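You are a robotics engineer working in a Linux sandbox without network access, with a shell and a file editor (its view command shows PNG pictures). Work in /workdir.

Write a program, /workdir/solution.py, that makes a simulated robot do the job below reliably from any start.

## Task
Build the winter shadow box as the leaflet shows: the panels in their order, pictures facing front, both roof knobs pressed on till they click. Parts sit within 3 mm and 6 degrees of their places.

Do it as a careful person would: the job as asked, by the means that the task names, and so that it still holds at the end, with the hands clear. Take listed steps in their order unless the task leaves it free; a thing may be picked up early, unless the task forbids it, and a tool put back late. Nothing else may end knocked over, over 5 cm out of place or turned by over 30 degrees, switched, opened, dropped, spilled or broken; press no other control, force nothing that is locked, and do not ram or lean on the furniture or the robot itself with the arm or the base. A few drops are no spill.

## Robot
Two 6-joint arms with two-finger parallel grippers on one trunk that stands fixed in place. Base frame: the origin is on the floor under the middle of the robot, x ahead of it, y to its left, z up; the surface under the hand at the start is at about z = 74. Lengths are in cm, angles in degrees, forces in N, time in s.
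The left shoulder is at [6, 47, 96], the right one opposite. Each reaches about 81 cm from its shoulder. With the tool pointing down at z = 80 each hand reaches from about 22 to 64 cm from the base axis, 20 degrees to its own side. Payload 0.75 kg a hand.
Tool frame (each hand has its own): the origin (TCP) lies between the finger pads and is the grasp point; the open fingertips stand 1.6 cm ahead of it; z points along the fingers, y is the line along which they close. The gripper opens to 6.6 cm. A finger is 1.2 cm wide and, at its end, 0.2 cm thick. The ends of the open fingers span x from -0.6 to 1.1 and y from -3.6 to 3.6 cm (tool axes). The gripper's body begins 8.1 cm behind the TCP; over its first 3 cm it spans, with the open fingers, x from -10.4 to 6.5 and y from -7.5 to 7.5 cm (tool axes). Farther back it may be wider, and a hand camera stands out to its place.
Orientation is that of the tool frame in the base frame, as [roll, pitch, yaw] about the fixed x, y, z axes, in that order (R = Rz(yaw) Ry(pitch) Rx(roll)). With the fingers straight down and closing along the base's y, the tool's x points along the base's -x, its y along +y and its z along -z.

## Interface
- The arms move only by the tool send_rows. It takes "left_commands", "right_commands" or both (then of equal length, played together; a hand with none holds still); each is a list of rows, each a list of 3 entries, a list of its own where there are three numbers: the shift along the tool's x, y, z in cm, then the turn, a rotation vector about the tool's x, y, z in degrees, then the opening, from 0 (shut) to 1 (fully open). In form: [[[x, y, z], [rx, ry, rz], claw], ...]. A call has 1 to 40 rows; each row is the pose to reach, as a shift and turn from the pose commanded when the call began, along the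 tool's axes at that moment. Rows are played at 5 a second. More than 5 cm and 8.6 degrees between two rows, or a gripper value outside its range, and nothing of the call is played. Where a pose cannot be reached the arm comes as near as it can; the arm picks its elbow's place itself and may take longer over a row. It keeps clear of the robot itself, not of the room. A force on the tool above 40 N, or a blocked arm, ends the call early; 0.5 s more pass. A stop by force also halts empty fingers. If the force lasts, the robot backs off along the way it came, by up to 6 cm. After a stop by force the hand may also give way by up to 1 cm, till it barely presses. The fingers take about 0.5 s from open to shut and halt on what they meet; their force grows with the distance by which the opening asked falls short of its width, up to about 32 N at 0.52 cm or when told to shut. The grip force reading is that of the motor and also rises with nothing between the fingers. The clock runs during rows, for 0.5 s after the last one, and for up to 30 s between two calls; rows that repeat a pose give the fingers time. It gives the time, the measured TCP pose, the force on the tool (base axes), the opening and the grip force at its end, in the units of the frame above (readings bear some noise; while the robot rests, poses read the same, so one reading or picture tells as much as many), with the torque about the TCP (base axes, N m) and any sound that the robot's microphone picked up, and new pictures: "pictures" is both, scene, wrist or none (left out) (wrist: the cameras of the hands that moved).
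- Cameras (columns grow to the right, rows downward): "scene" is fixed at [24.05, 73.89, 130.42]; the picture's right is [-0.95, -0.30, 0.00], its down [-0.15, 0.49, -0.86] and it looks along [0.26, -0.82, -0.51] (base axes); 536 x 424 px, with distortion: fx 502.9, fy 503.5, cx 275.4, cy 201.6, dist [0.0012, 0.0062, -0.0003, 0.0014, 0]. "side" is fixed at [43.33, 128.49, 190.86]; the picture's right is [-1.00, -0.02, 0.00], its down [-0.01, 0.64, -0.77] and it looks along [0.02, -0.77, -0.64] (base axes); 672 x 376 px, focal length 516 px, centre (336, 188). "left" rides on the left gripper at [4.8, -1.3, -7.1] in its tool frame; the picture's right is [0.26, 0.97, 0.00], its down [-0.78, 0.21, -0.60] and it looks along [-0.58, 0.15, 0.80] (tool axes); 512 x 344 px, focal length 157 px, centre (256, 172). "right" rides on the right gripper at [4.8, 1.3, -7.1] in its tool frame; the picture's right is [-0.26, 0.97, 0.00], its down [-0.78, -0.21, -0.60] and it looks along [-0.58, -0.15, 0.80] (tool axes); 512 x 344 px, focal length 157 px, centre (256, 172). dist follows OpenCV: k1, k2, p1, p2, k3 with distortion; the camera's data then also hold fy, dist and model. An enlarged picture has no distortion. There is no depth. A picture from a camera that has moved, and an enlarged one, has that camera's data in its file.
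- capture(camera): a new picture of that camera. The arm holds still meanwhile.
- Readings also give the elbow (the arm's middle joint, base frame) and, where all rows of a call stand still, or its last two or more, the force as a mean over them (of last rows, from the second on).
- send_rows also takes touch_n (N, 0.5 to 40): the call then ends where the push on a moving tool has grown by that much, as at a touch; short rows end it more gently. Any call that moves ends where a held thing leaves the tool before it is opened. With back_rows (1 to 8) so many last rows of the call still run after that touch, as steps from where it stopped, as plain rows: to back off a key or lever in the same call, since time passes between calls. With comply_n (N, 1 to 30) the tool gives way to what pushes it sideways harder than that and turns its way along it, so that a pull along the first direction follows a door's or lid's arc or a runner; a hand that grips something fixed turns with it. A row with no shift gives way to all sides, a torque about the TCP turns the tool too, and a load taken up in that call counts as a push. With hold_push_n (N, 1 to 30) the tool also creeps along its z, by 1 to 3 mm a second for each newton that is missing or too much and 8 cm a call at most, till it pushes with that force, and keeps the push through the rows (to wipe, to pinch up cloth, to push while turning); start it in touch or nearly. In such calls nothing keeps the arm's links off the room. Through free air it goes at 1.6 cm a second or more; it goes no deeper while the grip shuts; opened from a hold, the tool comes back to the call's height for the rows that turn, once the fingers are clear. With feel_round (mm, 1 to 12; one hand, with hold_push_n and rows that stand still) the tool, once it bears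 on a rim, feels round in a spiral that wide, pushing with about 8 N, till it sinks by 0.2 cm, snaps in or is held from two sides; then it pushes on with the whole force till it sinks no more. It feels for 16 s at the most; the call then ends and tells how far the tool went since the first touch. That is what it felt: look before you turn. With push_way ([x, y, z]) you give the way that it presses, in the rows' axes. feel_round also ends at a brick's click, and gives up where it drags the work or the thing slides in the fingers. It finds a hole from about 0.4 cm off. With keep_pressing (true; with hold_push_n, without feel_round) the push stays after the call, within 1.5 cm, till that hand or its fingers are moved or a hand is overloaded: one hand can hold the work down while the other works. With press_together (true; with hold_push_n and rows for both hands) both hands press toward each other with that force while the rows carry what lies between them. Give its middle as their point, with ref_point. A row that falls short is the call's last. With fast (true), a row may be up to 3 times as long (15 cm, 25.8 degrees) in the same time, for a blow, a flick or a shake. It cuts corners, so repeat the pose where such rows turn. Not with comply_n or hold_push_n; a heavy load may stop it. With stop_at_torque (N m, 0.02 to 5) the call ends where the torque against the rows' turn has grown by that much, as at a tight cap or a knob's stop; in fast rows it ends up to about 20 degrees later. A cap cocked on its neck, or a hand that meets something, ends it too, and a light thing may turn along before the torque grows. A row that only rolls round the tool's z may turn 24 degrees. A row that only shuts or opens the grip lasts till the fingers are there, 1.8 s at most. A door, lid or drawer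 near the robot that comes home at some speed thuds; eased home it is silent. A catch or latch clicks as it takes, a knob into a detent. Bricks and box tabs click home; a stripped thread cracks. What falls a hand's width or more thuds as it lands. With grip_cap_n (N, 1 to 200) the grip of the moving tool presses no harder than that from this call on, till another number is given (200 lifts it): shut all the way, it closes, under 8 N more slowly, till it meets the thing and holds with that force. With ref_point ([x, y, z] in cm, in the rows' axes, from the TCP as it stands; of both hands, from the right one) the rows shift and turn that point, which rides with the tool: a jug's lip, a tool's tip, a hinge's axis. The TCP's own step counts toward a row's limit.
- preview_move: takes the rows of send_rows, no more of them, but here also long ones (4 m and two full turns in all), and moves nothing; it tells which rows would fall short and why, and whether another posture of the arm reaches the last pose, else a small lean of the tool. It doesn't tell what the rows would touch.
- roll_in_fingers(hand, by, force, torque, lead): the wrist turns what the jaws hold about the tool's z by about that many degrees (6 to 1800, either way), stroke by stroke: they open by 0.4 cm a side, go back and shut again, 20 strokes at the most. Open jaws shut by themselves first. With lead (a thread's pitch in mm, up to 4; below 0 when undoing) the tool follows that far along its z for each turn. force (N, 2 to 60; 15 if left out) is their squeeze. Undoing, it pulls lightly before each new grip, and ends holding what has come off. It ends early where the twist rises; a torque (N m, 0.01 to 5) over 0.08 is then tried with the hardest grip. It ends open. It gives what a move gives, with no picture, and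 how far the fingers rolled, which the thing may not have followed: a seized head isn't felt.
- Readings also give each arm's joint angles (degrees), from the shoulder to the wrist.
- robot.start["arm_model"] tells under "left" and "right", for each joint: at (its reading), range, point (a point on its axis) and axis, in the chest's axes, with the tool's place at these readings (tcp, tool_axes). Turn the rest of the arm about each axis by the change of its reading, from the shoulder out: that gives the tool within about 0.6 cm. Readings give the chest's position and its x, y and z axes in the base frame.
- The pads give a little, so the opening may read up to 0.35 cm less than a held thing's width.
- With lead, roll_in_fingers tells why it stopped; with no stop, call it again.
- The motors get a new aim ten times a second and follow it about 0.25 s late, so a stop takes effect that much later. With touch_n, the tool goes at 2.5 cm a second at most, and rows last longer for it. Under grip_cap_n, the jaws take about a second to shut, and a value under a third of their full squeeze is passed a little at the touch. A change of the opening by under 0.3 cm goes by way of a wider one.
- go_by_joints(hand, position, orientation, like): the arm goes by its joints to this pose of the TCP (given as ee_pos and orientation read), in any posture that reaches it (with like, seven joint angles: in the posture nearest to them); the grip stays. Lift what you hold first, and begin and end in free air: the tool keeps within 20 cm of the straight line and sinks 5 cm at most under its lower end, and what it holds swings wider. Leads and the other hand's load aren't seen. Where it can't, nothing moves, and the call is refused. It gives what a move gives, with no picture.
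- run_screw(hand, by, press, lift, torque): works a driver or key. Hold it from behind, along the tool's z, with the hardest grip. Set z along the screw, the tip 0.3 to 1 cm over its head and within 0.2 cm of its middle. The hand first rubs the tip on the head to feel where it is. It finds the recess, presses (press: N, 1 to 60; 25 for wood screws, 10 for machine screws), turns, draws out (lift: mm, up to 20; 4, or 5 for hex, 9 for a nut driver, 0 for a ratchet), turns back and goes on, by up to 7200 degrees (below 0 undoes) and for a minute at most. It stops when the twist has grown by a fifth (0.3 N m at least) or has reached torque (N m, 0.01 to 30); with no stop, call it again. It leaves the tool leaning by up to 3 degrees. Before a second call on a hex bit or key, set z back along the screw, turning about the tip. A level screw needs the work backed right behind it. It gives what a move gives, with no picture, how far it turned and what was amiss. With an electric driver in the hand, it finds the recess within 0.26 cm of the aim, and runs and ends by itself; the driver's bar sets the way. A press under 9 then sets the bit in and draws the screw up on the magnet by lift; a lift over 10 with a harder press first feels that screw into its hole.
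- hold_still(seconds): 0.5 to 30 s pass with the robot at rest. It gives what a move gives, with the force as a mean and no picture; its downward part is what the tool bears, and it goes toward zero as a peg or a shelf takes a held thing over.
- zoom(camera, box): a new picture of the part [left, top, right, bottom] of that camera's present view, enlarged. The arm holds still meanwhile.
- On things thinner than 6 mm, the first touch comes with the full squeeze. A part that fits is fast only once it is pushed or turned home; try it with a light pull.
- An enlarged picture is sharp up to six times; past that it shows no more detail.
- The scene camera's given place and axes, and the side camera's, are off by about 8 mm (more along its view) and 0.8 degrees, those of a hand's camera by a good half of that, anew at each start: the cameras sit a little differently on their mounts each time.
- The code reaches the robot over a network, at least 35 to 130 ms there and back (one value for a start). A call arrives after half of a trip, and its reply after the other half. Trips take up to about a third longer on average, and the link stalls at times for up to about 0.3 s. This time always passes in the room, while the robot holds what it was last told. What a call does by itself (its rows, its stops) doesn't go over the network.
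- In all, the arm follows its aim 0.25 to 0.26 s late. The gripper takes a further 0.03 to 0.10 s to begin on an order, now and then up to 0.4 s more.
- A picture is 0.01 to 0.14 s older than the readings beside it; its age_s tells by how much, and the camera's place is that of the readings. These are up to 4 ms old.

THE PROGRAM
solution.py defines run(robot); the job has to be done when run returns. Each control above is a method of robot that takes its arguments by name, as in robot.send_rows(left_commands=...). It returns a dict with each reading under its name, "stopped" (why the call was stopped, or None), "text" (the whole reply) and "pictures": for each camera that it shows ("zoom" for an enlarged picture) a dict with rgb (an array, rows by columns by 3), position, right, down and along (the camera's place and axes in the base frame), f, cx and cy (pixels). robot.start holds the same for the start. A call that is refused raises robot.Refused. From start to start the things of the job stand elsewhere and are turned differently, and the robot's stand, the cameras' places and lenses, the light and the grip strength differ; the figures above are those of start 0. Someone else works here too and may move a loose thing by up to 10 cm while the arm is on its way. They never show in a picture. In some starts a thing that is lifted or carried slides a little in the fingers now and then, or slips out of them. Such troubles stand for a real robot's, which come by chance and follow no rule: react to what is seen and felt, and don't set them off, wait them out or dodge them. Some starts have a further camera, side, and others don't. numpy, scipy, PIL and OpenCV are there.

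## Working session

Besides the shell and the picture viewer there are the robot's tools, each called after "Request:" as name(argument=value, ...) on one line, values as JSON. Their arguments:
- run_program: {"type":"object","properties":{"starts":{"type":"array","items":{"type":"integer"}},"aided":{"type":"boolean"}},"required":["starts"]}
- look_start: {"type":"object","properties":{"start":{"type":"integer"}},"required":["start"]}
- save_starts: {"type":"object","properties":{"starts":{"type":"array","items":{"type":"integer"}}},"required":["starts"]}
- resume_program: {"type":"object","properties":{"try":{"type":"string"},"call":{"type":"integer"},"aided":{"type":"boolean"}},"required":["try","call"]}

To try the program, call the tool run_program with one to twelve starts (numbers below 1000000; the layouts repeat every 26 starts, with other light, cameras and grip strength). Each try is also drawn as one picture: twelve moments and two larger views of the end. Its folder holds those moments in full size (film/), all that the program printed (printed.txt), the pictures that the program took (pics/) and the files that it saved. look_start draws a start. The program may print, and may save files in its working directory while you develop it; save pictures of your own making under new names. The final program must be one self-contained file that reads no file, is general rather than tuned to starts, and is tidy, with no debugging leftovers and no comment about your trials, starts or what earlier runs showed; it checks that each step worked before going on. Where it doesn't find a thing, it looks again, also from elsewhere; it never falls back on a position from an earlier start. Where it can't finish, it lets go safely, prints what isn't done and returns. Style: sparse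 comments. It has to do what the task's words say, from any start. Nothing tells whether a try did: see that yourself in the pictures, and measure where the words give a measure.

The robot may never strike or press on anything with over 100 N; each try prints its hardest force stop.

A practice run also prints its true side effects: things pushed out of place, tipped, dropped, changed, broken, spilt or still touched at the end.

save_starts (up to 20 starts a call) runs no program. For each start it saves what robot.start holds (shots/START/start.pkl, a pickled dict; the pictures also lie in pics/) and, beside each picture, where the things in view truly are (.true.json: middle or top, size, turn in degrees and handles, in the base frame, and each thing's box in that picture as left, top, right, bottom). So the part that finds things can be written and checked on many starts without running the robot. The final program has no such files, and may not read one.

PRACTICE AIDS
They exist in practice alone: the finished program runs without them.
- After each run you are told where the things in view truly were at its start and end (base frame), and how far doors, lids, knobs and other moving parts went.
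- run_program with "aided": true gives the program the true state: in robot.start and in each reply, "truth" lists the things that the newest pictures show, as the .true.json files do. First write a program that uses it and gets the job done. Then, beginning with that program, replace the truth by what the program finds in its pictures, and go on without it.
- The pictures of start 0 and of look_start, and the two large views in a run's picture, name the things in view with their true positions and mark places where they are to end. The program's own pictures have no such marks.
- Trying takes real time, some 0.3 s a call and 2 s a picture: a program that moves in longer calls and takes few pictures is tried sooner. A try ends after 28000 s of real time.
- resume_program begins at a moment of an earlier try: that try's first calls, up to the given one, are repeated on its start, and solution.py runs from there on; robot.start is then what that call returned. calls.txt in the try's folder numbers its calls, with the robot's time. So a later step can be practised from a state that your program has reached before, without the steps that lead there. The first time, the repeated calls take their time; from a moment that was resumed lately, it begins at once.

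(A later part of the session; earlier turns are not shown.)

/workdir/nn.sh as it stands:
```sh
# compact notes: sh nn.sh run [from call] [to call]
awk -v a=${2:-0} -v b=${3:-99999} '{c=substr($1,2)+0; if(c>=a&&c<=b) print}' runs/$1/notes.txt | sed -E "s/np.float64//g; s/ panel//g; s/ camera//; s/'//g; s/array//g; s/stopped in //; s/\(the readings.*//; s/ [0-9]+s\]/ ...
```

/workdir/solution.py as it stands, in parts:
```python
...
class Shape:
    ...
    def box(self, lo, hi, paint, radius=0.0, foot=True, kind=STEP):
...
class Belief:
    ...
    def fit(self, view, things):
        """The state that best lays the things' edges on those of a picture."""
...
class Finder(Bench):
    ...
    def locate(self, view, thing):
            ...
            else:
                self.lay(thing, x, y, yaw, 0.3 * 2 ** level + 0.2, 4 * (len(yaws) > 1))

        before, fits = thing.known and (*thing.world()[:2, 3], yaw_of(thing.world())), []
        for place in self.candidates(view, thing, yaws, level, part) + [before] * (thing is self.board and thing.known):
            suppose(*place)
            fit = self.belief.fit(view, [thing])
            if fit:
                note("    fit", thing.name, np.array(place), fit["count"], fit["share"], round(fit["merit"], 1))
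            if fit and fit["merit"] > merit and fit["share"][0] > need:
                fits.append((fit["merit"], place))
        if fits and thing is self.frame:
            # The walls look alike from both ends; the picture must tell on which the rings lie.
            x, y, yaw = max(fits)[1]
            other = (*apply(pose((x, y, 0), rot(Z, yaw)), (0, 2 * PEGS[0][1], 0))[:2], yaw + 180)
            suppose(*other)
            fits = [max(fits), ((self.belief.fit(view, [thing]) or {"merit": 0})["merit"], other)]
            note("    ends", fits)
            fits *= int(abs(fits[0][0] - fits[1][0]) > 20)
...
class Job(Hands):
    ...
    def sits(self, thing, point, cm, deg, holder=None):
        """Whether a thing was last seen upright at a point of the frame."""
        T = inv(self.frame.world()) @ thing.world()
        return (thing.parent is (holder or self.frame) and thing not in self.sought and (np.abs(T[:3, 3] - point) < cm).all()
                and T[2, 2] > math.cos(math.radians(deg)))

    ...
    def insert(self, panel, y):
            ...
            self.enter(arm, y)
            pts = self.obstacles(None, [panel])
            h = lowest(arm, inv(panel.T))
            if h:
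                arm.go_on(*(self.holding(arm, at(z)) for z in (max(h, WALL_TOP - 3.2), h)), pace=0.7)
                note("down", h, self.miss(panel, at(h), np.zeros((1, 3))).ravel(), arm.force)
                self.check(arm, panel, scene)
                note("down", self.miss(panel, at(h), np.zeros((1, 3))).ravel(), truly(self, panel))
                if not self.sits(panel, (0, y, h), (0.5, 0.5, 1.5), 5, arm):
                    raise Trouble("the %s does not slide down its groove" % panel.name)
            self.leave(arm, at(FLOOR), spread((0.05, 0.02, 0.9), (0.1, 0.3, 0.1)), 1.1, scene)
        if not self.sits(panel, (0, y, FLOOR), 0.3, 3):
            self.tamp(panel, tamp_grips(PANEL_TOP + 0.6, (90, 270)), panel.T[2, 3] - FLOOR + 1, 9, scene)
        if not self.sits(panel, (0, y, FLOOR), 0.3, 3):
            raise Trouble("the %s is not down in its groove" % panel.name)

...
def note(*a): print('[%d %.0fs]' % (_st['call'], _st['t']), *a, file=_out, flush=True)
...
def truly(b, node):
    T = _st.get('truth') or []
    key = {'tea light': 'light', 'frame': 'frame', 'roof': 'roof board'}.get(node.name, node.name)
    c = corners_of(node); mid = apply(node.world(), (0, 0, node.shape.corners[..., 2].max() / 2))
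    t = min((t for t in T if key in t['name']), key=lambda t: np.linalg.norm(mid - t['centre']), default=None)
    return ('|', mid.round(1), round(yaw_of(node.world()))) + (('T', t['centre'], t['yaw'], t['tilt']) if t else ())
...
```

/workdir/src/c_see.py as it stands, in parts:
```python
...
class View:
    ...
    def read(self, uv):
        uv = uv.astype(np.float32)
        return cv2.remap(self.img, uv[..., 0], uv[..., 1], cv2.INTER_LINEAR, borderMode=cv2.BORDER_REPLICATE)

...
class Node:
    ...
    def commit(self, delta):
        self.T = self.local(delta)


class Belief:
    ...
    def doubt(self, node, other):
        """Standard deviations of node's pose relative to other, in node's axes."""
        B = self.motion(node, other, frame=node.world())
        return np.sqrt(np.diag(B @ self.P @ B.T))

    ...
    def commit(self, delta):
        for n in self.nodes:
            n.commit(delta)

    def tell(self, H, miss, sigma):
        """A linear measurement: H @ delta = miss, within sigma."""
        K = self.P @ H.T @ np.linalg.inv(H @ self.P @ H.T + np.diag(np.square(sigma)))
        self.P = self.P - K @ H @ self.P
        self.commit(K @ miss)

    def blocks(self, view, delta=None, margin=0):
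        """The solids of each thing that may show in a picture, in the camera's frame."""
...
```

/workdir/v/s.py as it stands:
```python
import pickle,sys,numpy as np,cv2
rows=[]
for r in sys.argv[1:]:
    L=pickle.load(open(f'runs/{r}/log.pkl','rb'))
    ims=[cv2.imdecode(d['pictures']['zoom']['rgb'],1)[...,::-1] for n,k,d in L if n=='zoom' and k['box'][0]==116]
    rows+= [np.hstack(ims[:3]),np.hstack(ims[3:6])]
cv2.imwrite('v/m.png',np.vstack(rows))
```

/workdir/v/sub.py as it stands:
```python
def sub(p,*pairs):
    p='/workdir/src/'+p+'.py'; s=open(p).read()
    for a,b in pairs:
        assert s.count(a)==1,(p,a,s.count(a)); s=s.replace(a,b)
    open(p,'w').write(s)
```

```bash
cd /workdir && cat src/c_see.py
```

```text
# ---------------------------------------------------------------- pictures

def hidden(pts, solids):
    """Which points lie behind one of the solids; both are given in the camera's frame."""
    if not len(solids) or not len(pts):
        return np.zeros(len(pts), bool)
    flat = solids.reshape(-1, 4).astype(np.float32)
    rate = (flat[:, :3] @ pts.T.astype(np.float32)).reshape(-1, 6, len(pts))
    rate[rate == 0] = 1e-9
    t = -flat[:, 3].reshape(-1, 6, 1) / rate
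    enter = np.where(rate < 0, t, -np.inf).max(1)
    leave = np.where(rate > 0, t, np.inf).min(1)
    return ((enter < leave) & (enter < 0.998) & (leave > 0)).any(0)


def planes_in(T, solids, grow=0.0):
    n = solids[..., :3] @ T[:3, :3].T
    return np.concatenate([n, (solids[..., 3] - n @ T[:3, 3] - grow)[..., None]], -1)


def outline(shape, T, view, spacing, margin):
    """Points on the edges that face the camera; T is the shape's pose in the camera's frame."""
    e = shape.edges
    to_eye = inv(T)[:3, 3] - (e[:, 0:3] + e[:, 3:6]) / 2
    d1, d2 = (to_eye * e[:, 6:9]).sum(1), (to_eye * e[:, 9:12]).sum(1)
    rim = (d1 > 0) != (d2 > 0)
    keep = np.flatnonzero(np.where(e[:, 16] == OUTLINE, rim, (d1 > 0) | (d2 > 0)))
    a, b = apply(T, e[keep, 0:3]), apply(T, e[keep, 3:6])
    pieces = np.ceil(np.linalg.norm(b - a, axis=1) / 1.5).astype(int)
    i = np.repeat(np.arange(len(a)), pieces)
    d = (b - a)[i] / pieces[i, None]
    a = a[i] + d * (np.arange(len(i)) - (np.cumsum(pieces) - pieces)[i])[:, None]
    ok = (a[:, 2] > 2) & (a[:, 2] + d[:, 2] > 2)
    a, d, k = a[ok], d[ok], keep[i][ok]
    ua, ub = view.project(a), view.project(a + d)
    ok = view.inside((ua + ub) / 2, margin + 60)
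    a, d, k, run = a[ok], d[ok], k[ok], (ub - ua)[ok]
    length = np.linalg.norm(run, axis=1) + 1e-9
    ends = np.cumsum(length * np.where(e[k, 16] == LINE, 0.3, 1))
    s = np.arange(spacing / 2, ends[-1] if len(ends) else 0, spacing)
    i = np.searchsorted(ends, s)
    pts = a[i] + d[i] * (1 - (ends[i] - s) / np.diff(ends, prepend=0)[i])[:, None]
    uv, k = view.project(pts), k[i]
    normal = run[i][:, ::-1] * (1, -1) / length[i, None]
    outward = view.project(pts + 0.01 * e[k, 12:15] @ T[:3, :3].T) - uv
    normal *= np.where((outward * normal).sum(1) < 0, -1, 1)[:, None]
    kind = np.where(rim[k] & (e[k, 16] == STEP), OUTLINE, e[k, 16]).astype(int)
    found = {"pts": pts, "uv": uv, "normal": normal, "paint": e[k, 15].astype(int), "kind": kind, "edge": k}
    return chosen(found, view.inside(uv, margin))


def chosen(samples, ok):
    return {k: v[ok] for k, v in samples.items()}


class View:
    """One picture, with the camera node that took it."""

    def __init__(self, pic, camera):
        self.camera, self.rgb, self.f = camera, pic["rgb"], pic["f"]
        self.c = np.array([pic["cx"], pic["cy"]]) - 0.5
        if pic.get("dist") is not None:
            K = np.array([[self.f, 0, self.c[0]], [0, self.f, self.c[1]], [0, 0, 1]])
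            lens = K.copy()
            lens[1, 1] = pic.get("fy", self.f)
            self.rgb = cv2.undistort(self.rgb, lens, np.array(pic["dist"], float), None, K)
        self.img = self.rgb.astype(np.float32)
        self.size = np.array(self.rgb.shape[1::-1])
        self.levels = {}

    def project(self, pts):
        return self.f * pts[..., :2] / pts[..., 2:] + self.c

    def rays(self, uv):
        uv = (np.asarray(uv, float) - self.c) / self.f
        return np.concatenate([uv, np.ones(uv.shape[:-1] + (1,))], -1)

    def inside(self, uv, margin=0):
        return ((uv > -margin) & (uv < self.size - 1 + margin)).all(-1)

    def read(self, uv):
        uv = uv.astype(np.float32)
        return cv2.remap(self.img, uv[..., 0], uv[..., 1], cv2.INTER_LINEAR, borderMode=cv2.BORDER_REPLICATE)

    def peaks(self, S, reach):
        """Offsets and strengths of the picture's edges along each sample's normal, and the contrast to be had there."""
        s = np.arange(-reach - 4, reach + 5)
        line = S["uv"][:, None] + S["normal"][:, None] * s[None, :, None]
        along = (S["normal"][:, ::-1] * (1, -1))[:, None]
        C = sum(self.read(line + a * along) for a in (-1.5, 0, 1.5)) / 3
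        D, grey = ndimage.gaussian_filter1d(C, 0.8, axis=1, order=1), C.mean(2)
        level = ndimage.uniform_filter1d(grey, 5, axis=1)
        ridge = np.maximum(3 * (ndimage.gaussian_filter1d(grey, 0.9, axis=1) - ndimage.gaussian_filter1d(grey, 2, axis=1)), 0)
        kind = S["kind"][:, None]
        g = np.select([kind == GAP, kind == LINE], [np.maximum(-D.mean(2), 0), ridge / 3], np.linalg.norm(D, axis=2) / 1.73)
        a, b, c = g[:, 3:-5], g[:, 4:-4], g[:, 5:-3]
        top = (b >= a) & (b > c)
        offset = s[4:-4] + np.where(top, (a - c) / (2 * (a - 2 * b + c) - 1e-9), 0)
        q = (b / (level[:, 4:-4] + 15)) ** 2
        strength = top * q / (q + np.where(kind == GAP, 0.04, 0.018) ** 2)
        paint = S["paint"][:, None]
        inner, outer = likeness(C[:, 2:-6], paint), likeness(C[:, 6:-2], paint)
        darker = np.clip(8 * (grey[:, 6:-2] - grey[:, 2:-6]) / (level[:, 4:-4] + 15), -1, 1)
        alike = outer * np.where(PALE[paint], 1 - np.maximum(-darker, 0), 1)
        contrast = np.where((kind == OUTLINE) & ~TAWNY[paint], 1 - 0.6 * alike, 1)
        return offset, strength * inner * contrast, contrast[:, reach]

    def maps(self, level):
        """Edge strength by direction, and likeness to each paint, in a picture shrunk by 2**level."""
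        if level not in self.levels:
            k = 2 ** level
            small = cv2.resize(self.img, None, fx=1 / k, fy=1 / k, interpolation=cv2.INTER_AREA)
            soft = cv2.GaussianBlur(small, (0, 0), 0.6)
            gx, gy = (cv2.Sobel(soft, cv2.CV_32F, *d, ksize=3) / 8 for d in ((1, 0), (0, 1)))
            light = cv2.blur(soft.mean(2), (3, 3)) + 15
            xx, xy, yy = ((a * b).mean(2) / light ** 2 for a, b in ((gx, gx), (gx, gy), (gy, gy)))
            power, angle = (xx + yy) / (xx + yy + 0.045 ** 2), 0.5 * np.arctan2(2 * xy, xx - yy)
            edges = []
            for a in np.arange(8) * math.pi / 8:
                e = cv2.GaussianBlur(power * np.cos(angle - a) ** 8, (0, 0), 0.9)
                edges.append(e - 0.8 * cv2.GaussianBlur(e, (0, 0), 5))
            paints = [cv2.GaussianBlur(cv2.dilate(likeness(small, p).astype(np.float32), np.ones((3, 3))), (0, 0), 0.7)
                      for p in range(len(PAINTS))]
            self.levels[level] = [np.pad(np.array(m, np.float32), ((0, 0), (1, 1), (1, 1))) for m in (edges, paints)]
        return self.levels[level]

    def rough_score(self, uv, normal, paint, level):
        """How well sample places (guesses x samples x 2) lie on edges of their paint."""
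        edges, paints = self.maps(level)
        h, w = edges.shape[1:]
        at = (uv + 0.5) / 2 ** level + 1
        cell = np.clip(at[..., 1], 0, h - 1).astype(np.int32) * w + np.clip(at[..., 0], 0, w - 1).astype(np.int32)
        way = np.round(np.arctan2(normal[..., 1], normal[..., 0]) * 8 / math.pi).astype(np.int32) % 8
        return edges.ravel()[way * (h * w) + cell] * paints.ravel()[paint * (h * w) + cell]


# ---------------------------------------------------------------- where things are

def adjoint(T):
    R, t = T[:3, :3], T[:3, 3]
    return np.block([[R, np.cross(t, R.T).T], [np.zeros((3, 3)), R]])


def spread(cm, deg):
    return np.r_[np.broadcast_to(cm, 3), np.radians(np.broadcast_to(deg, 3))]


class Node:
    """A pose relative to a parent; its uncertainty is a block of the belief's covariance."""

    def __init__(self, name, cols, shape=None):
        self.name, self.cols, self.shape = name, cols, shape
        self.T, self.parent, self.known = np.eye(4), None, False
        self.basis, self.buried, self.need = np.eye(6), 0.0, 0.4

    def local(self, delta=None):
        return self.T if delta is None else self.T @ step(self.basis @ delta[self.cols])

    def world(self, delta=None):
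        return self.parent.world(delta) @ self.local(delta) if self.parent else self.local(delta)

    def chain(self):
        return [self] + (self.parent.chain() if self.parent else [])

    def commit(self, delta):
        self.T = self.local(delta)


class Belief:
    """Poses of hands, cameras and things with one joint covariance, kept up from pictures."""

    def __init__(self):
        self.nodes, self.P = [], np.zeros((0, 0))
        self.rng = np.random.default_rng(0)

    def room_for(self, n):
        self.P = np.pad(self.P, (0, n))
        return np.arange(len(self.P) - n, len(self.P))

    def add(self, name, shape=None):
        self.nodes.append(Node(name, self.room_for(6), shape))
        return self.nodes[-1]

    def put(self, node, T, sigma, parent=None):
        """Set a node anew; T is relative to the parent."""
        node.T, node.parent, node.known = T, parent, True
        self.P[node.cols], self.P[:, node.cols] = 0, 0
        self.loosen(node, sigma)

    def loosen(self, node, sigma):
        """Add doubt to a node's pose, in its own axes."""
        self.P[node.cols, node.cols] += np.square(sigma)

    def shake(self, nodes, sigma, about):
        """Add doubt that is common to some nodes, in the axes of a pose."""
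        G = np.vstack([adjoint(inv(n.world()) @ about) * sigma for n in nodes])
        cols = np.concatenate([n.cols for n in nodes])
        self.P[np.ix_(cols, cols)] += G @ G.T

    def motion(self, node, other, delta=None, frame=None):
        """How the state moves node relative to other, as a twist in the given frame (other's own)."""
        if frame is None:
            frame = other.world(delta)
        B, back = np.zeros((6, len(self.P))), inv(frame)
        for sign, end in ((1, node), (-1, other)):
            for n in end.chain() if end else []:
                B[:, n.cols] += sign * adjoint(back @ n.world(delta)) @ n.basis
        return B

    def doubt(self, node, other):
        """Standard deviations of node's pose relative to other, in node's axes."""
        B = self.motion(node, other, frame=node.world())
        return np.sqrt(np.diag(B @ self.P @ B.T))

    def hand_to(self, node, parent):
        """Let node ride with another parent from now on."""
        W = node.world()
        F = np.eye(len(self.P))
        F[node.cols] = self.motion(node, parent, frame=W)
        self.P = F @ self.P @ F.T
        node.T, node.parent = inv(parent.world()) @ W if parent else W, parent

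    def commit(self, delta):
        for n in self.nodes:
            n.commit(delta)

    def tell(self, H, miss, sigma):
        """A linear measurement: H @ delta = miss, within sigma."""
        K = self.P @ H.T @ np.linalg.inv(H @ self.P @ H.T + np.diag(np.square(sigma)))
        self.P = self.P - K @ H @ self.P
        self.commit(K @ miss)

    def blocks(self, view, delta=None, margin=0):
        """The solids of each thing that may show in a picture, in the camera's frame."""
        back, blocks = inv(view.camera.world(delta)), {}
        for n in (n for n in self.nodes if n.shape and n.known):
            T = back @ n.world(delta)
            c = apply(T, n.shape.corners)
            uv = view.project(np.concatenate([c[..., :2], np.maximum(c[..., 2:], 0.01)], -1))
            seen = (c[..., 2].max(1) > 1) & (uv.max(1) > -margin - 5).all(1) & (uv.min(1) < view.size + margin + 5).all(1)
            planes = planes_in(T, n.shape.solids[seen])
            blocks[n] = planes[planes[..., 3].max(1, initial=0) > (1.2 if n is view.camera.parent else 0)]
        return blocks

    def samples(self, view, things, delta, spacing=5, margin=-5, lines=True):
        back, blocks, parts = inv(view.camera.world(delta)), self.blocks(view, delta, margin), []
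        for i, n in enumerate(things):
            S = outline(n.shape, back @ n.world(delta), view, spacing, margin)
            if not lines:
                S = chosen(S, S["kind"] != LINE)
            if n.buried:
                S = chosen(S, apply(inv(back @ n.world(delta)), S["pts"])[:, 2] > n.buried)
            solids = [p - (0, 0, 0, -0.04 if m is n else m.shape.blur) for m, p in blocks.items() if m is not n or not n.shape.convex]
            S["thing"] = np.full(len(S["uv"]), i)
            parts.append(chosen(S, ~hidden(S["pts"], np.concatenate(solids))))
        return {k: np.concatenate([p[k] for p in parts]) for k in parts[0]}

    def flow(self, view, things, delta, S, root):
        """Each sample's motion in the picture (samples x 2 x state), for the whitened state."""
        P = S["pts"]
        J = np.zeros((len(P), 2, root.shape[1]))
        g = np.concatenate([np.broadcast_to(np.eye(2), (len(P), 2, 2)), -P[:, :2, None] / P[:, 2:, None]], 2) * (view.f / P[:, 2:, None])
        g = np.concatenate([g, np.cross(P[:, None], g)], 2)
        for i, n in enumerate(things):
            J[S["thing"] == i] = g[S["thing"] == i] @ (self.motion(n, view.camera, delta) @ root)
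        return J

    def guesses(self, view, things, root):
        """A few states under which the things lie roughly on the picture's edges."""
        zero = np.zeros(root.shape[1])
        S = self.samples(view, things, None, 3, 30, lines=False)
        if len(S["uv"]) < 10:
            return [zero]
        S = chosen(S, np.unique(np.linspace(0, len(S["uv"]) - 1, 350).astype(int)))
        J = self.flow(view, things, None, S, root).reshape(-1, len(zero))
        _, size, axes = np.linalg.svd(J / math.sqrt(len(S["uv"])), full_matrices=False)
        if size[0] < 1.5:
            return [zero]
        k = min(9, max(1, (size > 0.5).sum()))
        size, axes = size[:k], axes[:k]
        J, uv = (J @ axes.T).T.astype(np.float32), S["uv"].astype(np.float32)
        top = int(np.clip(math.ceil(math.log2(size[0] / 9)), 0, 3))
        z = self.rng.normal(size=(4000 if size[0] > 5 else 1000, k)) * 1.25
        z[0] = 0
        for level in [top] + list(range(top, -1, -1)) + [0]:
            z = z.astype(np.float32)
            score = view.rough_score(uv + (z @ J).reshape(len(z), -1, 2), S["normal"], S["paint"], level)
            score = score.mean(1) - 0.0008 * (z * z).sum(1)
            order, best = np.argsort(-score)[:400], []
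            while len(order) and len(best) < 16:
                best.append(z[order[0]])
                order = order[np.linalg.norm((z[order] - best[-1]) * size, axis=1) > 2 * 2 ** level + 1]
            best = np.array(best)
            jitter = self.rng.normal(size=(len(best), 120, k)) * np.minimum(1.3 * 2 ** level / size, 0.8)
            jitter *= np.linspace(0, 1.3, 120)[:, None]
            z = (best[:, None] + jitter).reshape(-1, k)
        return [zero] + list(best[:5] @ axes)

    def refine(self, view, things, root, z, rounds):
        for sigma, lines in rounds:
            S = self.samples(view, things, root @ z, lines=lines)
            if len(S["uv"]) < 8:
                return None
            J = np.einsum("na,nak->nk", S["normal"], self.flow(view, things, root @ z, S, root))
            offset, strength, contrast = view.peaks(S, int(2 * sigma + 2.5))
            noise = 0.5 ** 2 + (0.02 * view.f / S["pts"][:, 2]) ** 2
            start, rows = z, np.arange(len(J))
            for _ in range(3):
                miss = offset - (J @ (z - start))[:, None]
                fit = strength * np.exp(-0.5 * (miss / sigma) ** 2)
                pick = fit.argmax(1)
                fit, miss = fit[rows, pick], miss[rows, pick]
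                total = np.bincount(S["thing"], fit, len(things))
                w = fit / noise * np.minimum(0.4, 80 / (total + 1))[S["thing"]]
                H = np.eye(len(z)) + J.T @ (J * w[:, None])
                z = z + np.linalg.solve(H, J.T @ (w * miss) - z)
        solid = S["kind"] != LINE
        count, found, best = (np.bincount(S["thing"], w * solid, len(things)) for w in (1.0, fit, 0.25 + 0.75 * contrast))
        return {"z": z, "H": H, "root": root, "count": count, "share": found / np.maximum(best, 1), "S": S, "fit": fit,
                "merit": (fit - 0.3)[solid].sum() + (fit - 0.15)[~solid].sum() - z @ z}

    def fit(self, view, things):
        """The state that best lays the things' edges on those of a picture."""
        value, vector = np.linalg.eigh(self.P)
        root = vector[:, value > 1e-11] * np.sqrt(value[value > 1e-11])
        moving = np.concatenate([self.motion(n, view.camera) @ root for n in things])
        _, size, axes = np.linalg.svd(moving, full_matrices=False)
        root = root @ axes[size > 1e-7].T
        rounds = ((3.5, False), (2, False), (1.5, True), (1.2, True))
        fits = [f for f in (self.refine(view, things, root, z, rounds) for z in self.guesses(view, things, root)) if f]
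        best = max(fits, key=lambda f: f["merit"], default=None)
        return best and self.refine(view, things, root, best["z"], ((1.5, True), (1.2, True)))

    def match(self, view, things):
        """Take in what a picture shows of the things; tells which were seen and which are not where believed."""
        missed = []
        while things:
            self.last = best = self.fit(view, things)
            if not best:
                break
            shown = best["count"] >= 10
            wrong = shown & (best["share"] < [n.need for n in things])
            if wrong.any():
                worst = np.where(wrong, best["share"], 1).argmin()
                missed.append(things[worst])
                things = things[:worst] + things[worst + 1:]
                continue
            root = best["root"]
            self.P = self.P - root @ (np.eye(root.shape[1]) - np.linalg.inv(best["H"])) @ root.T
            self.commit(root @ best["z"])
            return {n: share for n, share, ok in zip(things, best["share"], shown) if ok}, missed
        return {}, missed
```

```bash
cd /workdir && sh nn.sh 019_start120 146 172; echo; sh nn.sh 019_start146 284 304 | grep -v " look"; echo; sh nn.sh 019_start153 160 176 | grep -v " look"; echo;  sh nn.sh 019_start83 182 196 | grep -v " look"
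```

```text
 146 look left {frame .81 sky .81 tea light .9} 
 146 feet -.01 -.06 .34 -.05 -.02 1.42 -1.44 0. 9.23 | 33.7 .8 91.8 -89 T 33.5 .4 91.9 -88.0 5 
 149 align 0 -.21 -.06 -.21 -.2 -.02 -.24 -.18 -0. -.23 -> .04 .04 -.04 .05 .02 -.09 .08 .04 -.06 
 150 enter -.05 -.1 .07 -.04 -.14 .02 -.01 -.09 .05 3.1 -.4 5.6 
 151 enter .05 -0. .07 .05 -.06 .08 .05 -.01 .07 -9.4 10.9 -.7 
 152 look right {frame .83 sky .7 tea light .89} 
 153 look left {frame .84 sky .72 tea light .94} 
 153 feet -.14 .04 -2.43 -.14 -.04 -2.15 -1.42 -0. 9.23 | 33.8 .6 88.6 -89 T 33.5 .2 88.7 -88.0 2 
 154 down 2.0 .04 -.1 .16 1.1 .6 5.7 
 155 look right {frame .84 sky .48 tea light .93} 
 156 look left {frame .91 sky .74 tea light .95} 
 156 down -.53 .03 .11 | 33.7 .8 81.1 -89 T 33.5 .1 81.1 -88.0 1 
 156 TROUBLE the sky does not slide down its groove
 157 rise 11.9 -.02 -.02 11.9 .7 -1. -7.7 .17
 157 use .09999999999999998
 158 watch 40 30 25
 159 look right {frame .87 sky .82 tea light .84} 
 160 look left {frame .83 sky .86 tea light .92} 
 160 feet .44 -.03 3.87 .39 -.06 5.06 -1.43 -0. 9.21 | 33.7 .4 95.4 -89 T 33.4 .0 95.4 -88.0 6 
 162 align 0 .24 -.03 3.32 .24 -.06 3.39 .18 -.12 3.35 -> -.05 -0. .04 -.05 .02 .05 -.06 .02 .04 
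 163 look right {frame .85 sky .8 tea light .85} 
 164 look left {frame .84 sky .8 tea light .91} 
 164 feet -.01 .1 .41 -.06 .11 1.51 -1.42 0. 9.26 | 33.9 .8 91.9 -89 T 33.6 .5 92.0 -88.0 5 
 166 align 0 -.21 .1 -.14 -.21 .11 -.15 -.2 .1 -.15 -> -.03 .07 .03 -.02 .05 0. -0. .1 .02 
 167 enter -.09 -.02 .09 -.09 -.02 .07 -.07 .02 .08 1. -.7 5.7 
 168 enter .05 .01 .04 .05 .04 .04 .04 .02 .04 -9.4 11.4 -.9 
 169 look right {frame .82 sky .76 tea light .9} 
 170 look left {frame .84 sky .69 tea light .94} 
 170 feet -.1 .05 -2.46 -.11 .02 -2.15 -1.42 0. 9.26 | 33.9 .6 88.6 -89 T 33.6 .2 88.7 -88.0 2 
 171 down 2.0 .01 -.14 .13 1.5 -1.3 5. 
 172 look right {frame .83 sky .45 tea light .94} 

 284 feet .04 .32 .37 -.01 .33 1.39 -1.35 .01 9.28 | 27.3 .5 91.8 -89 T 27.0 .3 91.9 -88.0 5 
 287 align 0 -.16 .32 -.18 -.16 .33 -.27 -.09 .24 -.22 -> .03 .05 -0. .02 .09 .01 .01 .07 0. 
 288 enter .01 -.08 .04 0. -.12 .06 -.01 -.1 .05 .6 -.7 5.3 
 289 enter .01 -.02 .03 .01 -.01 .01 .03 0. .03 -7.6 11.7 -.7 
 291 feet -.07 .08 -2.4 -.07 .02 -2.14 -1.36 -0. 9.22 | 27.1 .3 88.7 -89 T 26.8 .0 88.7 -88.0 2 
 292 down 2.59 .01 -.15 .08 0. -1.9 5.6 
 294 down -.51 .04 .01 | 27. .4 81.7 -89 T 26.7 .0 81.6 -88.0 1 
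 294 TROUBLE the fir does not slide down its groove
 295 rise 11.5 -.08 .02 11.61 .5 -.8 -8. .14
 295 use .5655388284991507
 296 watch 40 30 25
 298 feet .45 .45 3.69 .37 .52 5.13 -1.39 0. 9.29 | 27.4 .2 95.3 -89 T 27.1 .0 95.4 -88.0 7 
 300 align 0 .25 .45 3.14 .22 .52 3.47 -.02 .36 3.28 -> .04 -.06 -.08 .03 -.05 -.06 .02 -.03 -.07 
 302 feet .18 .09 .38 .13 .14 1.51 -1.37 0. 9.28 | 27.1 .3 91.9 -89 T 26.8 .1 91.9 -88.0 5 

 160 align 1 -.11 -.26 -.63 -.11 -.21 -.69 -.07 -.15 -.66 -> .04 .1 .09 .04 .08 .06 .05 .05 .08 
 161 enter .1 .02 .07 .09 0. .11 .06 -0. .09 2.5 0. 4.7 
 162 enter -.01 -.1 .21 -.01 -.09 .32 -.09 -.1 .26 -7.3 7.8 .8 
 164 feet -.06 -.18 -2.13 -.07 -.13 -1.78 -1.57 0. 8.94 | 33. .4 88.9 -89 T 33.3 .6 88.9 -89.0 2 
 165 down 2.0 -0. .15 .1 1.6 -.8 4.8 
 167 down -.65 .02 .24 | 33.3 .9 81.2 -89 T 33.4 .5 81.0 -89.0 0 
 167 TROUBLE the sky does not slide down its groove
 168 rise 11.7 -.19 .01 11.65 .9 .5 -8.7 .17
 168 use .09999999999999998
 169 watch 40 30 25
 171 feet .91 -.24 3.84 .85 -.37 5. -1.54 .01 8.97 | 32.9 -.1 95.3 -90 T 33.2 .1 95.3 -89.0 5 
 173 align 0 .71 -.24 3.29 .7 -.37 3.33 .67 -.35 3.31 -> .14 .02 .13 .14 .03 .21 .08 .04 .16 
 175 feet .24 -.17 .57 .18 -.21 1.75 -1.49 .01 9.01 | 33.1 .6 92. -89 T 33.3 .7 92.1 -89.0 5 

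 182 enter .09 .03 .15 .09 -.02 .12 .12 -0. .14 3.2 -2.4 6.3 
 183 enter -.12 -.1 -.06 -.12 -.15 -.1 -.09 -.11 -.07 -9.1 10.8 -2.5 
 185 feet -.1 .09 -2.42 -.1 .04 -2.11 -1.33 -.02 9.38 | 31.1 .8 88.8 -89 T 32.1 .8 88.7 -89.0 1 
 186 down 2.0 .05 -.03 .11 2.1 -2.4 5.8 
 188 down -.72 .06 .05 | 31.1 1.3 81.3 -89 T 32.1 .6 81.2 -89.0 0 
 188 TROUBLE the sky does not slide down its groove
 189 rise 11.9 -.19 -0. 11.68 -1.3 .7 -8.5 .13
 189 use .12162146473922353
 190 watch 40 30 25
 192 feet .83 .25 4.23 .78 .26 5.35 -1.25 -.02 9.39 | 31.3 .2 95.9 -89 T 32.4 .2 95.8 -88.0 5 
 194 align 0 .63 .25 3.68 .63 .26 3.69 .62 .22 3.68 -> .05 -.02 .03 .04 .05 .1 -.01 .01 .06 
 196 feet .36 .14 .67 .3 .24 1.92 -1.3 -.02 9.35 | 31.2 .8 92.4 -89 T 32.3 .8 92.2 -88.0 6 
```

```bash
cd /workdir && sh nn.sh 019_start109 210 226; echo; sh nn.sh 019_start141 70 92;  echo; sh nn.sh 019_start83 412 424; grep STOP runs/019_start*/notes.txt
```

```text
 210 look left {board .88 tower .85 snowman .91 arch .93} 
 212 look left {board .87 roof .94 tower .87 cottage .7 snowman .87 arch .94} 
 214 reach tower -.01 -.11 .05 
 215 gap .52 -20.77 9.63 4.2 32.6
 217 press 0 -.05 -.03 .09 -1.6 -.1 -9. .5 
 218 press 3.0 .18 -.03 .58 16.5 -6. -13.8 .5 
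 219 STOP row 4 left hand : the force on the tool passed its limit at 40 N 
 219 press 3.0 .17 -.08 .69 -7.7 2.2 -.3 .48 
 221 rise 3.9 .17 -.12 4.98 20.3 -9.5 -6.6 .16
 222 look left {board .87 roof .66 tower .93 cottage .74 snowman .81 arch .89} 
 222 snug .16 -.37 -.08 -.32 -.25 1.21 -.18 
 222 use 4.24
 223 watch 40 30 25
 225 look right {frame .89 sky .62 mountain .95 tower .97 tea light .93} 
 226 look left {frame .81 tower .95} 
 226 feet .74 .09 4.9 .65 .11 6.42 -5.07 -.02 8.05 | 27.4 -0. 96.5 -89 T 28.4 -.1 96.5 -89.0 7 

 70 look left {tea light .92} 
 70 CHECKPOINT
 70 frame way -.35 3.79 -.26 3.78 3.78 -.22 3.78 3.77 -.3 3.78 3.77 
 70 choose frame right 4.2 -6.8 -5.23 9.43 0. .71 -.71 0 50. -22. 40. -42. 46. 69. 
 70 carry 20 30. -0. -90
 73 look right {board .67 frame .86 mountain .81 tower .94 snowman .9 arch .78} 
 75 look right {board .73 frame .88 sky .6 tower .97 arch .78} 
 77 reach frame .11 -.02 -0. 
 78 gap 1.78 -14.53 -17.11 3.19 20.0
 79 carried .35 .47 -.11 .46 -.27 -.11 16.1 18.1 -7.6 1.78
 80 carried .27 -.8 -1.41 -1.19 -.61 -.63 1.5 -.1 -13.1 1.78
 81 carried .05 -.57 -1.18 -.98 -.09 -.52 2.9 3.1 -16.2 1.78
 82 carried .06 -.34 -.96 -.59 -.26 -.27 9.8 15.9 -16.4 1.8
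 83 STOP row 3 right hand : the force on the tool passed its limit at 40 N 
 84 STOP row 5 right hand : the force on the tool passed its limit at 40 N 
 84 carried .79 4.49 -1.38 -.97 -.13 -.45 -12.4 -14.4 .4 1.78
 90 look right {board .82 frame .86 sky .85 mountain .85 tower .94 cottage .93 snowman .51 arch .89} MISSED fir 
 90 frame | 52.8 -8.2 81.3 -84 T 52.7 -7.4 81.3 -84.0 0 
 90 frame way -.07 3.83 .02 3.82 3.82 .08 3.82 3.81 -.05 3.83 3.82 
 90 choose frame right .0 6.8 -3.42 9.44 0. .26 -.97 0 38. -41. 67. -8. 52. -142. 
 90 carry 17 30. -0. -90
 92 look right {board .86 frame .91 sky .81 mountain .87 tower .83 cottage .83 fir .5 arch .86} 

 412 look right {board .88 frame .59 arch .89 tea light .77} 
 414 reach arch .01 .01 -.01 
 415 gap .42 -8.18 -5.91 3.96 29.8
 417 press 0 -.11 .06 .11 10.6 5.5 -9.4 .42 
 418 press 3.0 .3 .33 1.4 -1.6 .3 -9.5 .42 
 419 press 3.0 -.06 .28 1.92 23.9 16.4 -14. .4 
 420 STOP row 4 right hand : the force on the tool passed its limit at 40 N 
 420 press 3.0 -.23 .24 1.97 -9.9 -6.2 -1.5 .36 
 422 rise 2.6 -.04 .06 3.53 -1.8 .2 -7.4 .17
 423 look right {board .9 frame .73 arch .96} 
 423 snug .17 .03 -.19 -.23 -.81 -.81 .26 
 423 use 4.41
 424 watch 40 30 25
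runs/019_start109/notes.txt:[219 418s] STOP stopped in row 4 (left hand): the force on the tool passed its limit at 40 N (the readings are from after the stop); the commanded pose is now the mea
runs/019_start141/notes.txt:[83 181s] STOP stopped in row 3 (right hand): the force on the tool passed its limit at 40 N (the readings are from after the stop); the commanded pose is now the me
runs/019_start141/notes.txt:[84 183s] STOP stopped in row 5 (right hand): the force on the tool passed its limit at 40 N (the readings are from after the stop); the commanded pose is now the me
runs/019_start83/notes.txt:[420 788s] STOP stopped in row 4 (right hand): the force on the tool passed its limit at 40 N (the readings are from after the stop); the commanded pose is now the me
```

```bash
cd /workdir && cat > /tmp/e.py <<'EOF'
exec(open('v/sub.py').read())
sub('f_job',("self.sits(panel, (0, y, h), (0.5, 0.5, 1.5), 5, arm)","self.sits(panel, (0, y, h), (1.5, 0.5, 1.5), 5, arm)"))
import re
s=open('src/c_see.py').read()
a=s.index("    def doubt(self"); b=s.index("    def commit(self, delta):\n        for n in self.nodes")
s=s[:a]+s[b:]
a=s.index("    def tell(self"); b=s.index("    def blocks(self")
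s=s[:a]+s[b:]
s=s.replace("self.last = best = self.fit","best = self.fit")
open('src/c_see.py','w').write(s)
EOF
python3 /tmp/e.py; grep -n "\.doubt(\|hand_to\|\.tell(\|\.last\b" src/*.py *.py | grep -v "^solution" | head
cat > final.py <<'EOF'
# builds the stripped solution.py
import ast
src=''.join(open('src/%s.py'%n).read() for n in ['a_base','b_shapes','c_see','d_arm','e_bench','e_find','f_job'])
src=open('src/head.txt').read()+src
lines=src.split('\n'); drop=set()
for n in ast.walk(ast.parse(src)):
    if isinstance(n,ast.Expr) and isinstance(n.value,ast.Call) and getattr(n.value.func,'id','') in('note','checkpoint'):
        drop|=set(range(n.lineno-1,n.end_lineno))
out='\n'.join(l for i,l in enumerate(lines) if i not in drop)
assert 'truly(' not in out and 'note(' not in out
compile(out,'s','exec'); open('solution.py','w').write(out); print(len(out.split('\n')),'lines', max(map(len,out.split('\n'))))
EOF
cat > src/head.txt <<'EOF'
"""Builds the winter shadow box.

Edge models of the kit and of the fingers are fitted to the hand cameras' pictures; one joint estimate holds
the things' poses together with the arms' and cameras' errors. The frame is brought to where both arms reach it,
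and each part is put in by one hand while the other hand's camera watches.
"""
EOF
python3 final.py; python3 -m pyflakes solution.py 2>&1 | head
```

```text
t7.py:31:            t0=time.time(); v=View(p,cam); f=B.match(v,things,need=.3); l=B.last
python3.13: No module named pyflakesTraceback (most recent call last):
  File "/workdir/final.py", line 11, in <module>
    compile(out,'s','exec'); open('solution.py','w').write(out); print(len(out.split('\n')),'lines', max(map(len,out.split('\n'))))
    ~~~~~~~^^^^^^^^^^^^^^^^
  File "s", line 1116
    if fit and fit["merit"] > merit and fit["share"][0] > need:
    ^^
IndentationError: expected an indented block after 'if' statement on line 1115
```

```bash
cd /workdir && cat > /tmp/e.py <<'EOF'
exec(open('v/sub.py').read())
sub('e_find',("""            if fit:
                note("    fit", thing.name, np.array(place), fit["count"], fit["share"], round(fit["merit"], 1))
""","""            note("    fit", thing.name, np.array(place), fit and (fit["count"], fit["share"], round(fit["merit"], 1)))
"""))
EOF
python3 /tmp/e.py; python3 final.py && cp solution.py bak/final_020.py
```

```text
1884 lines 156
```

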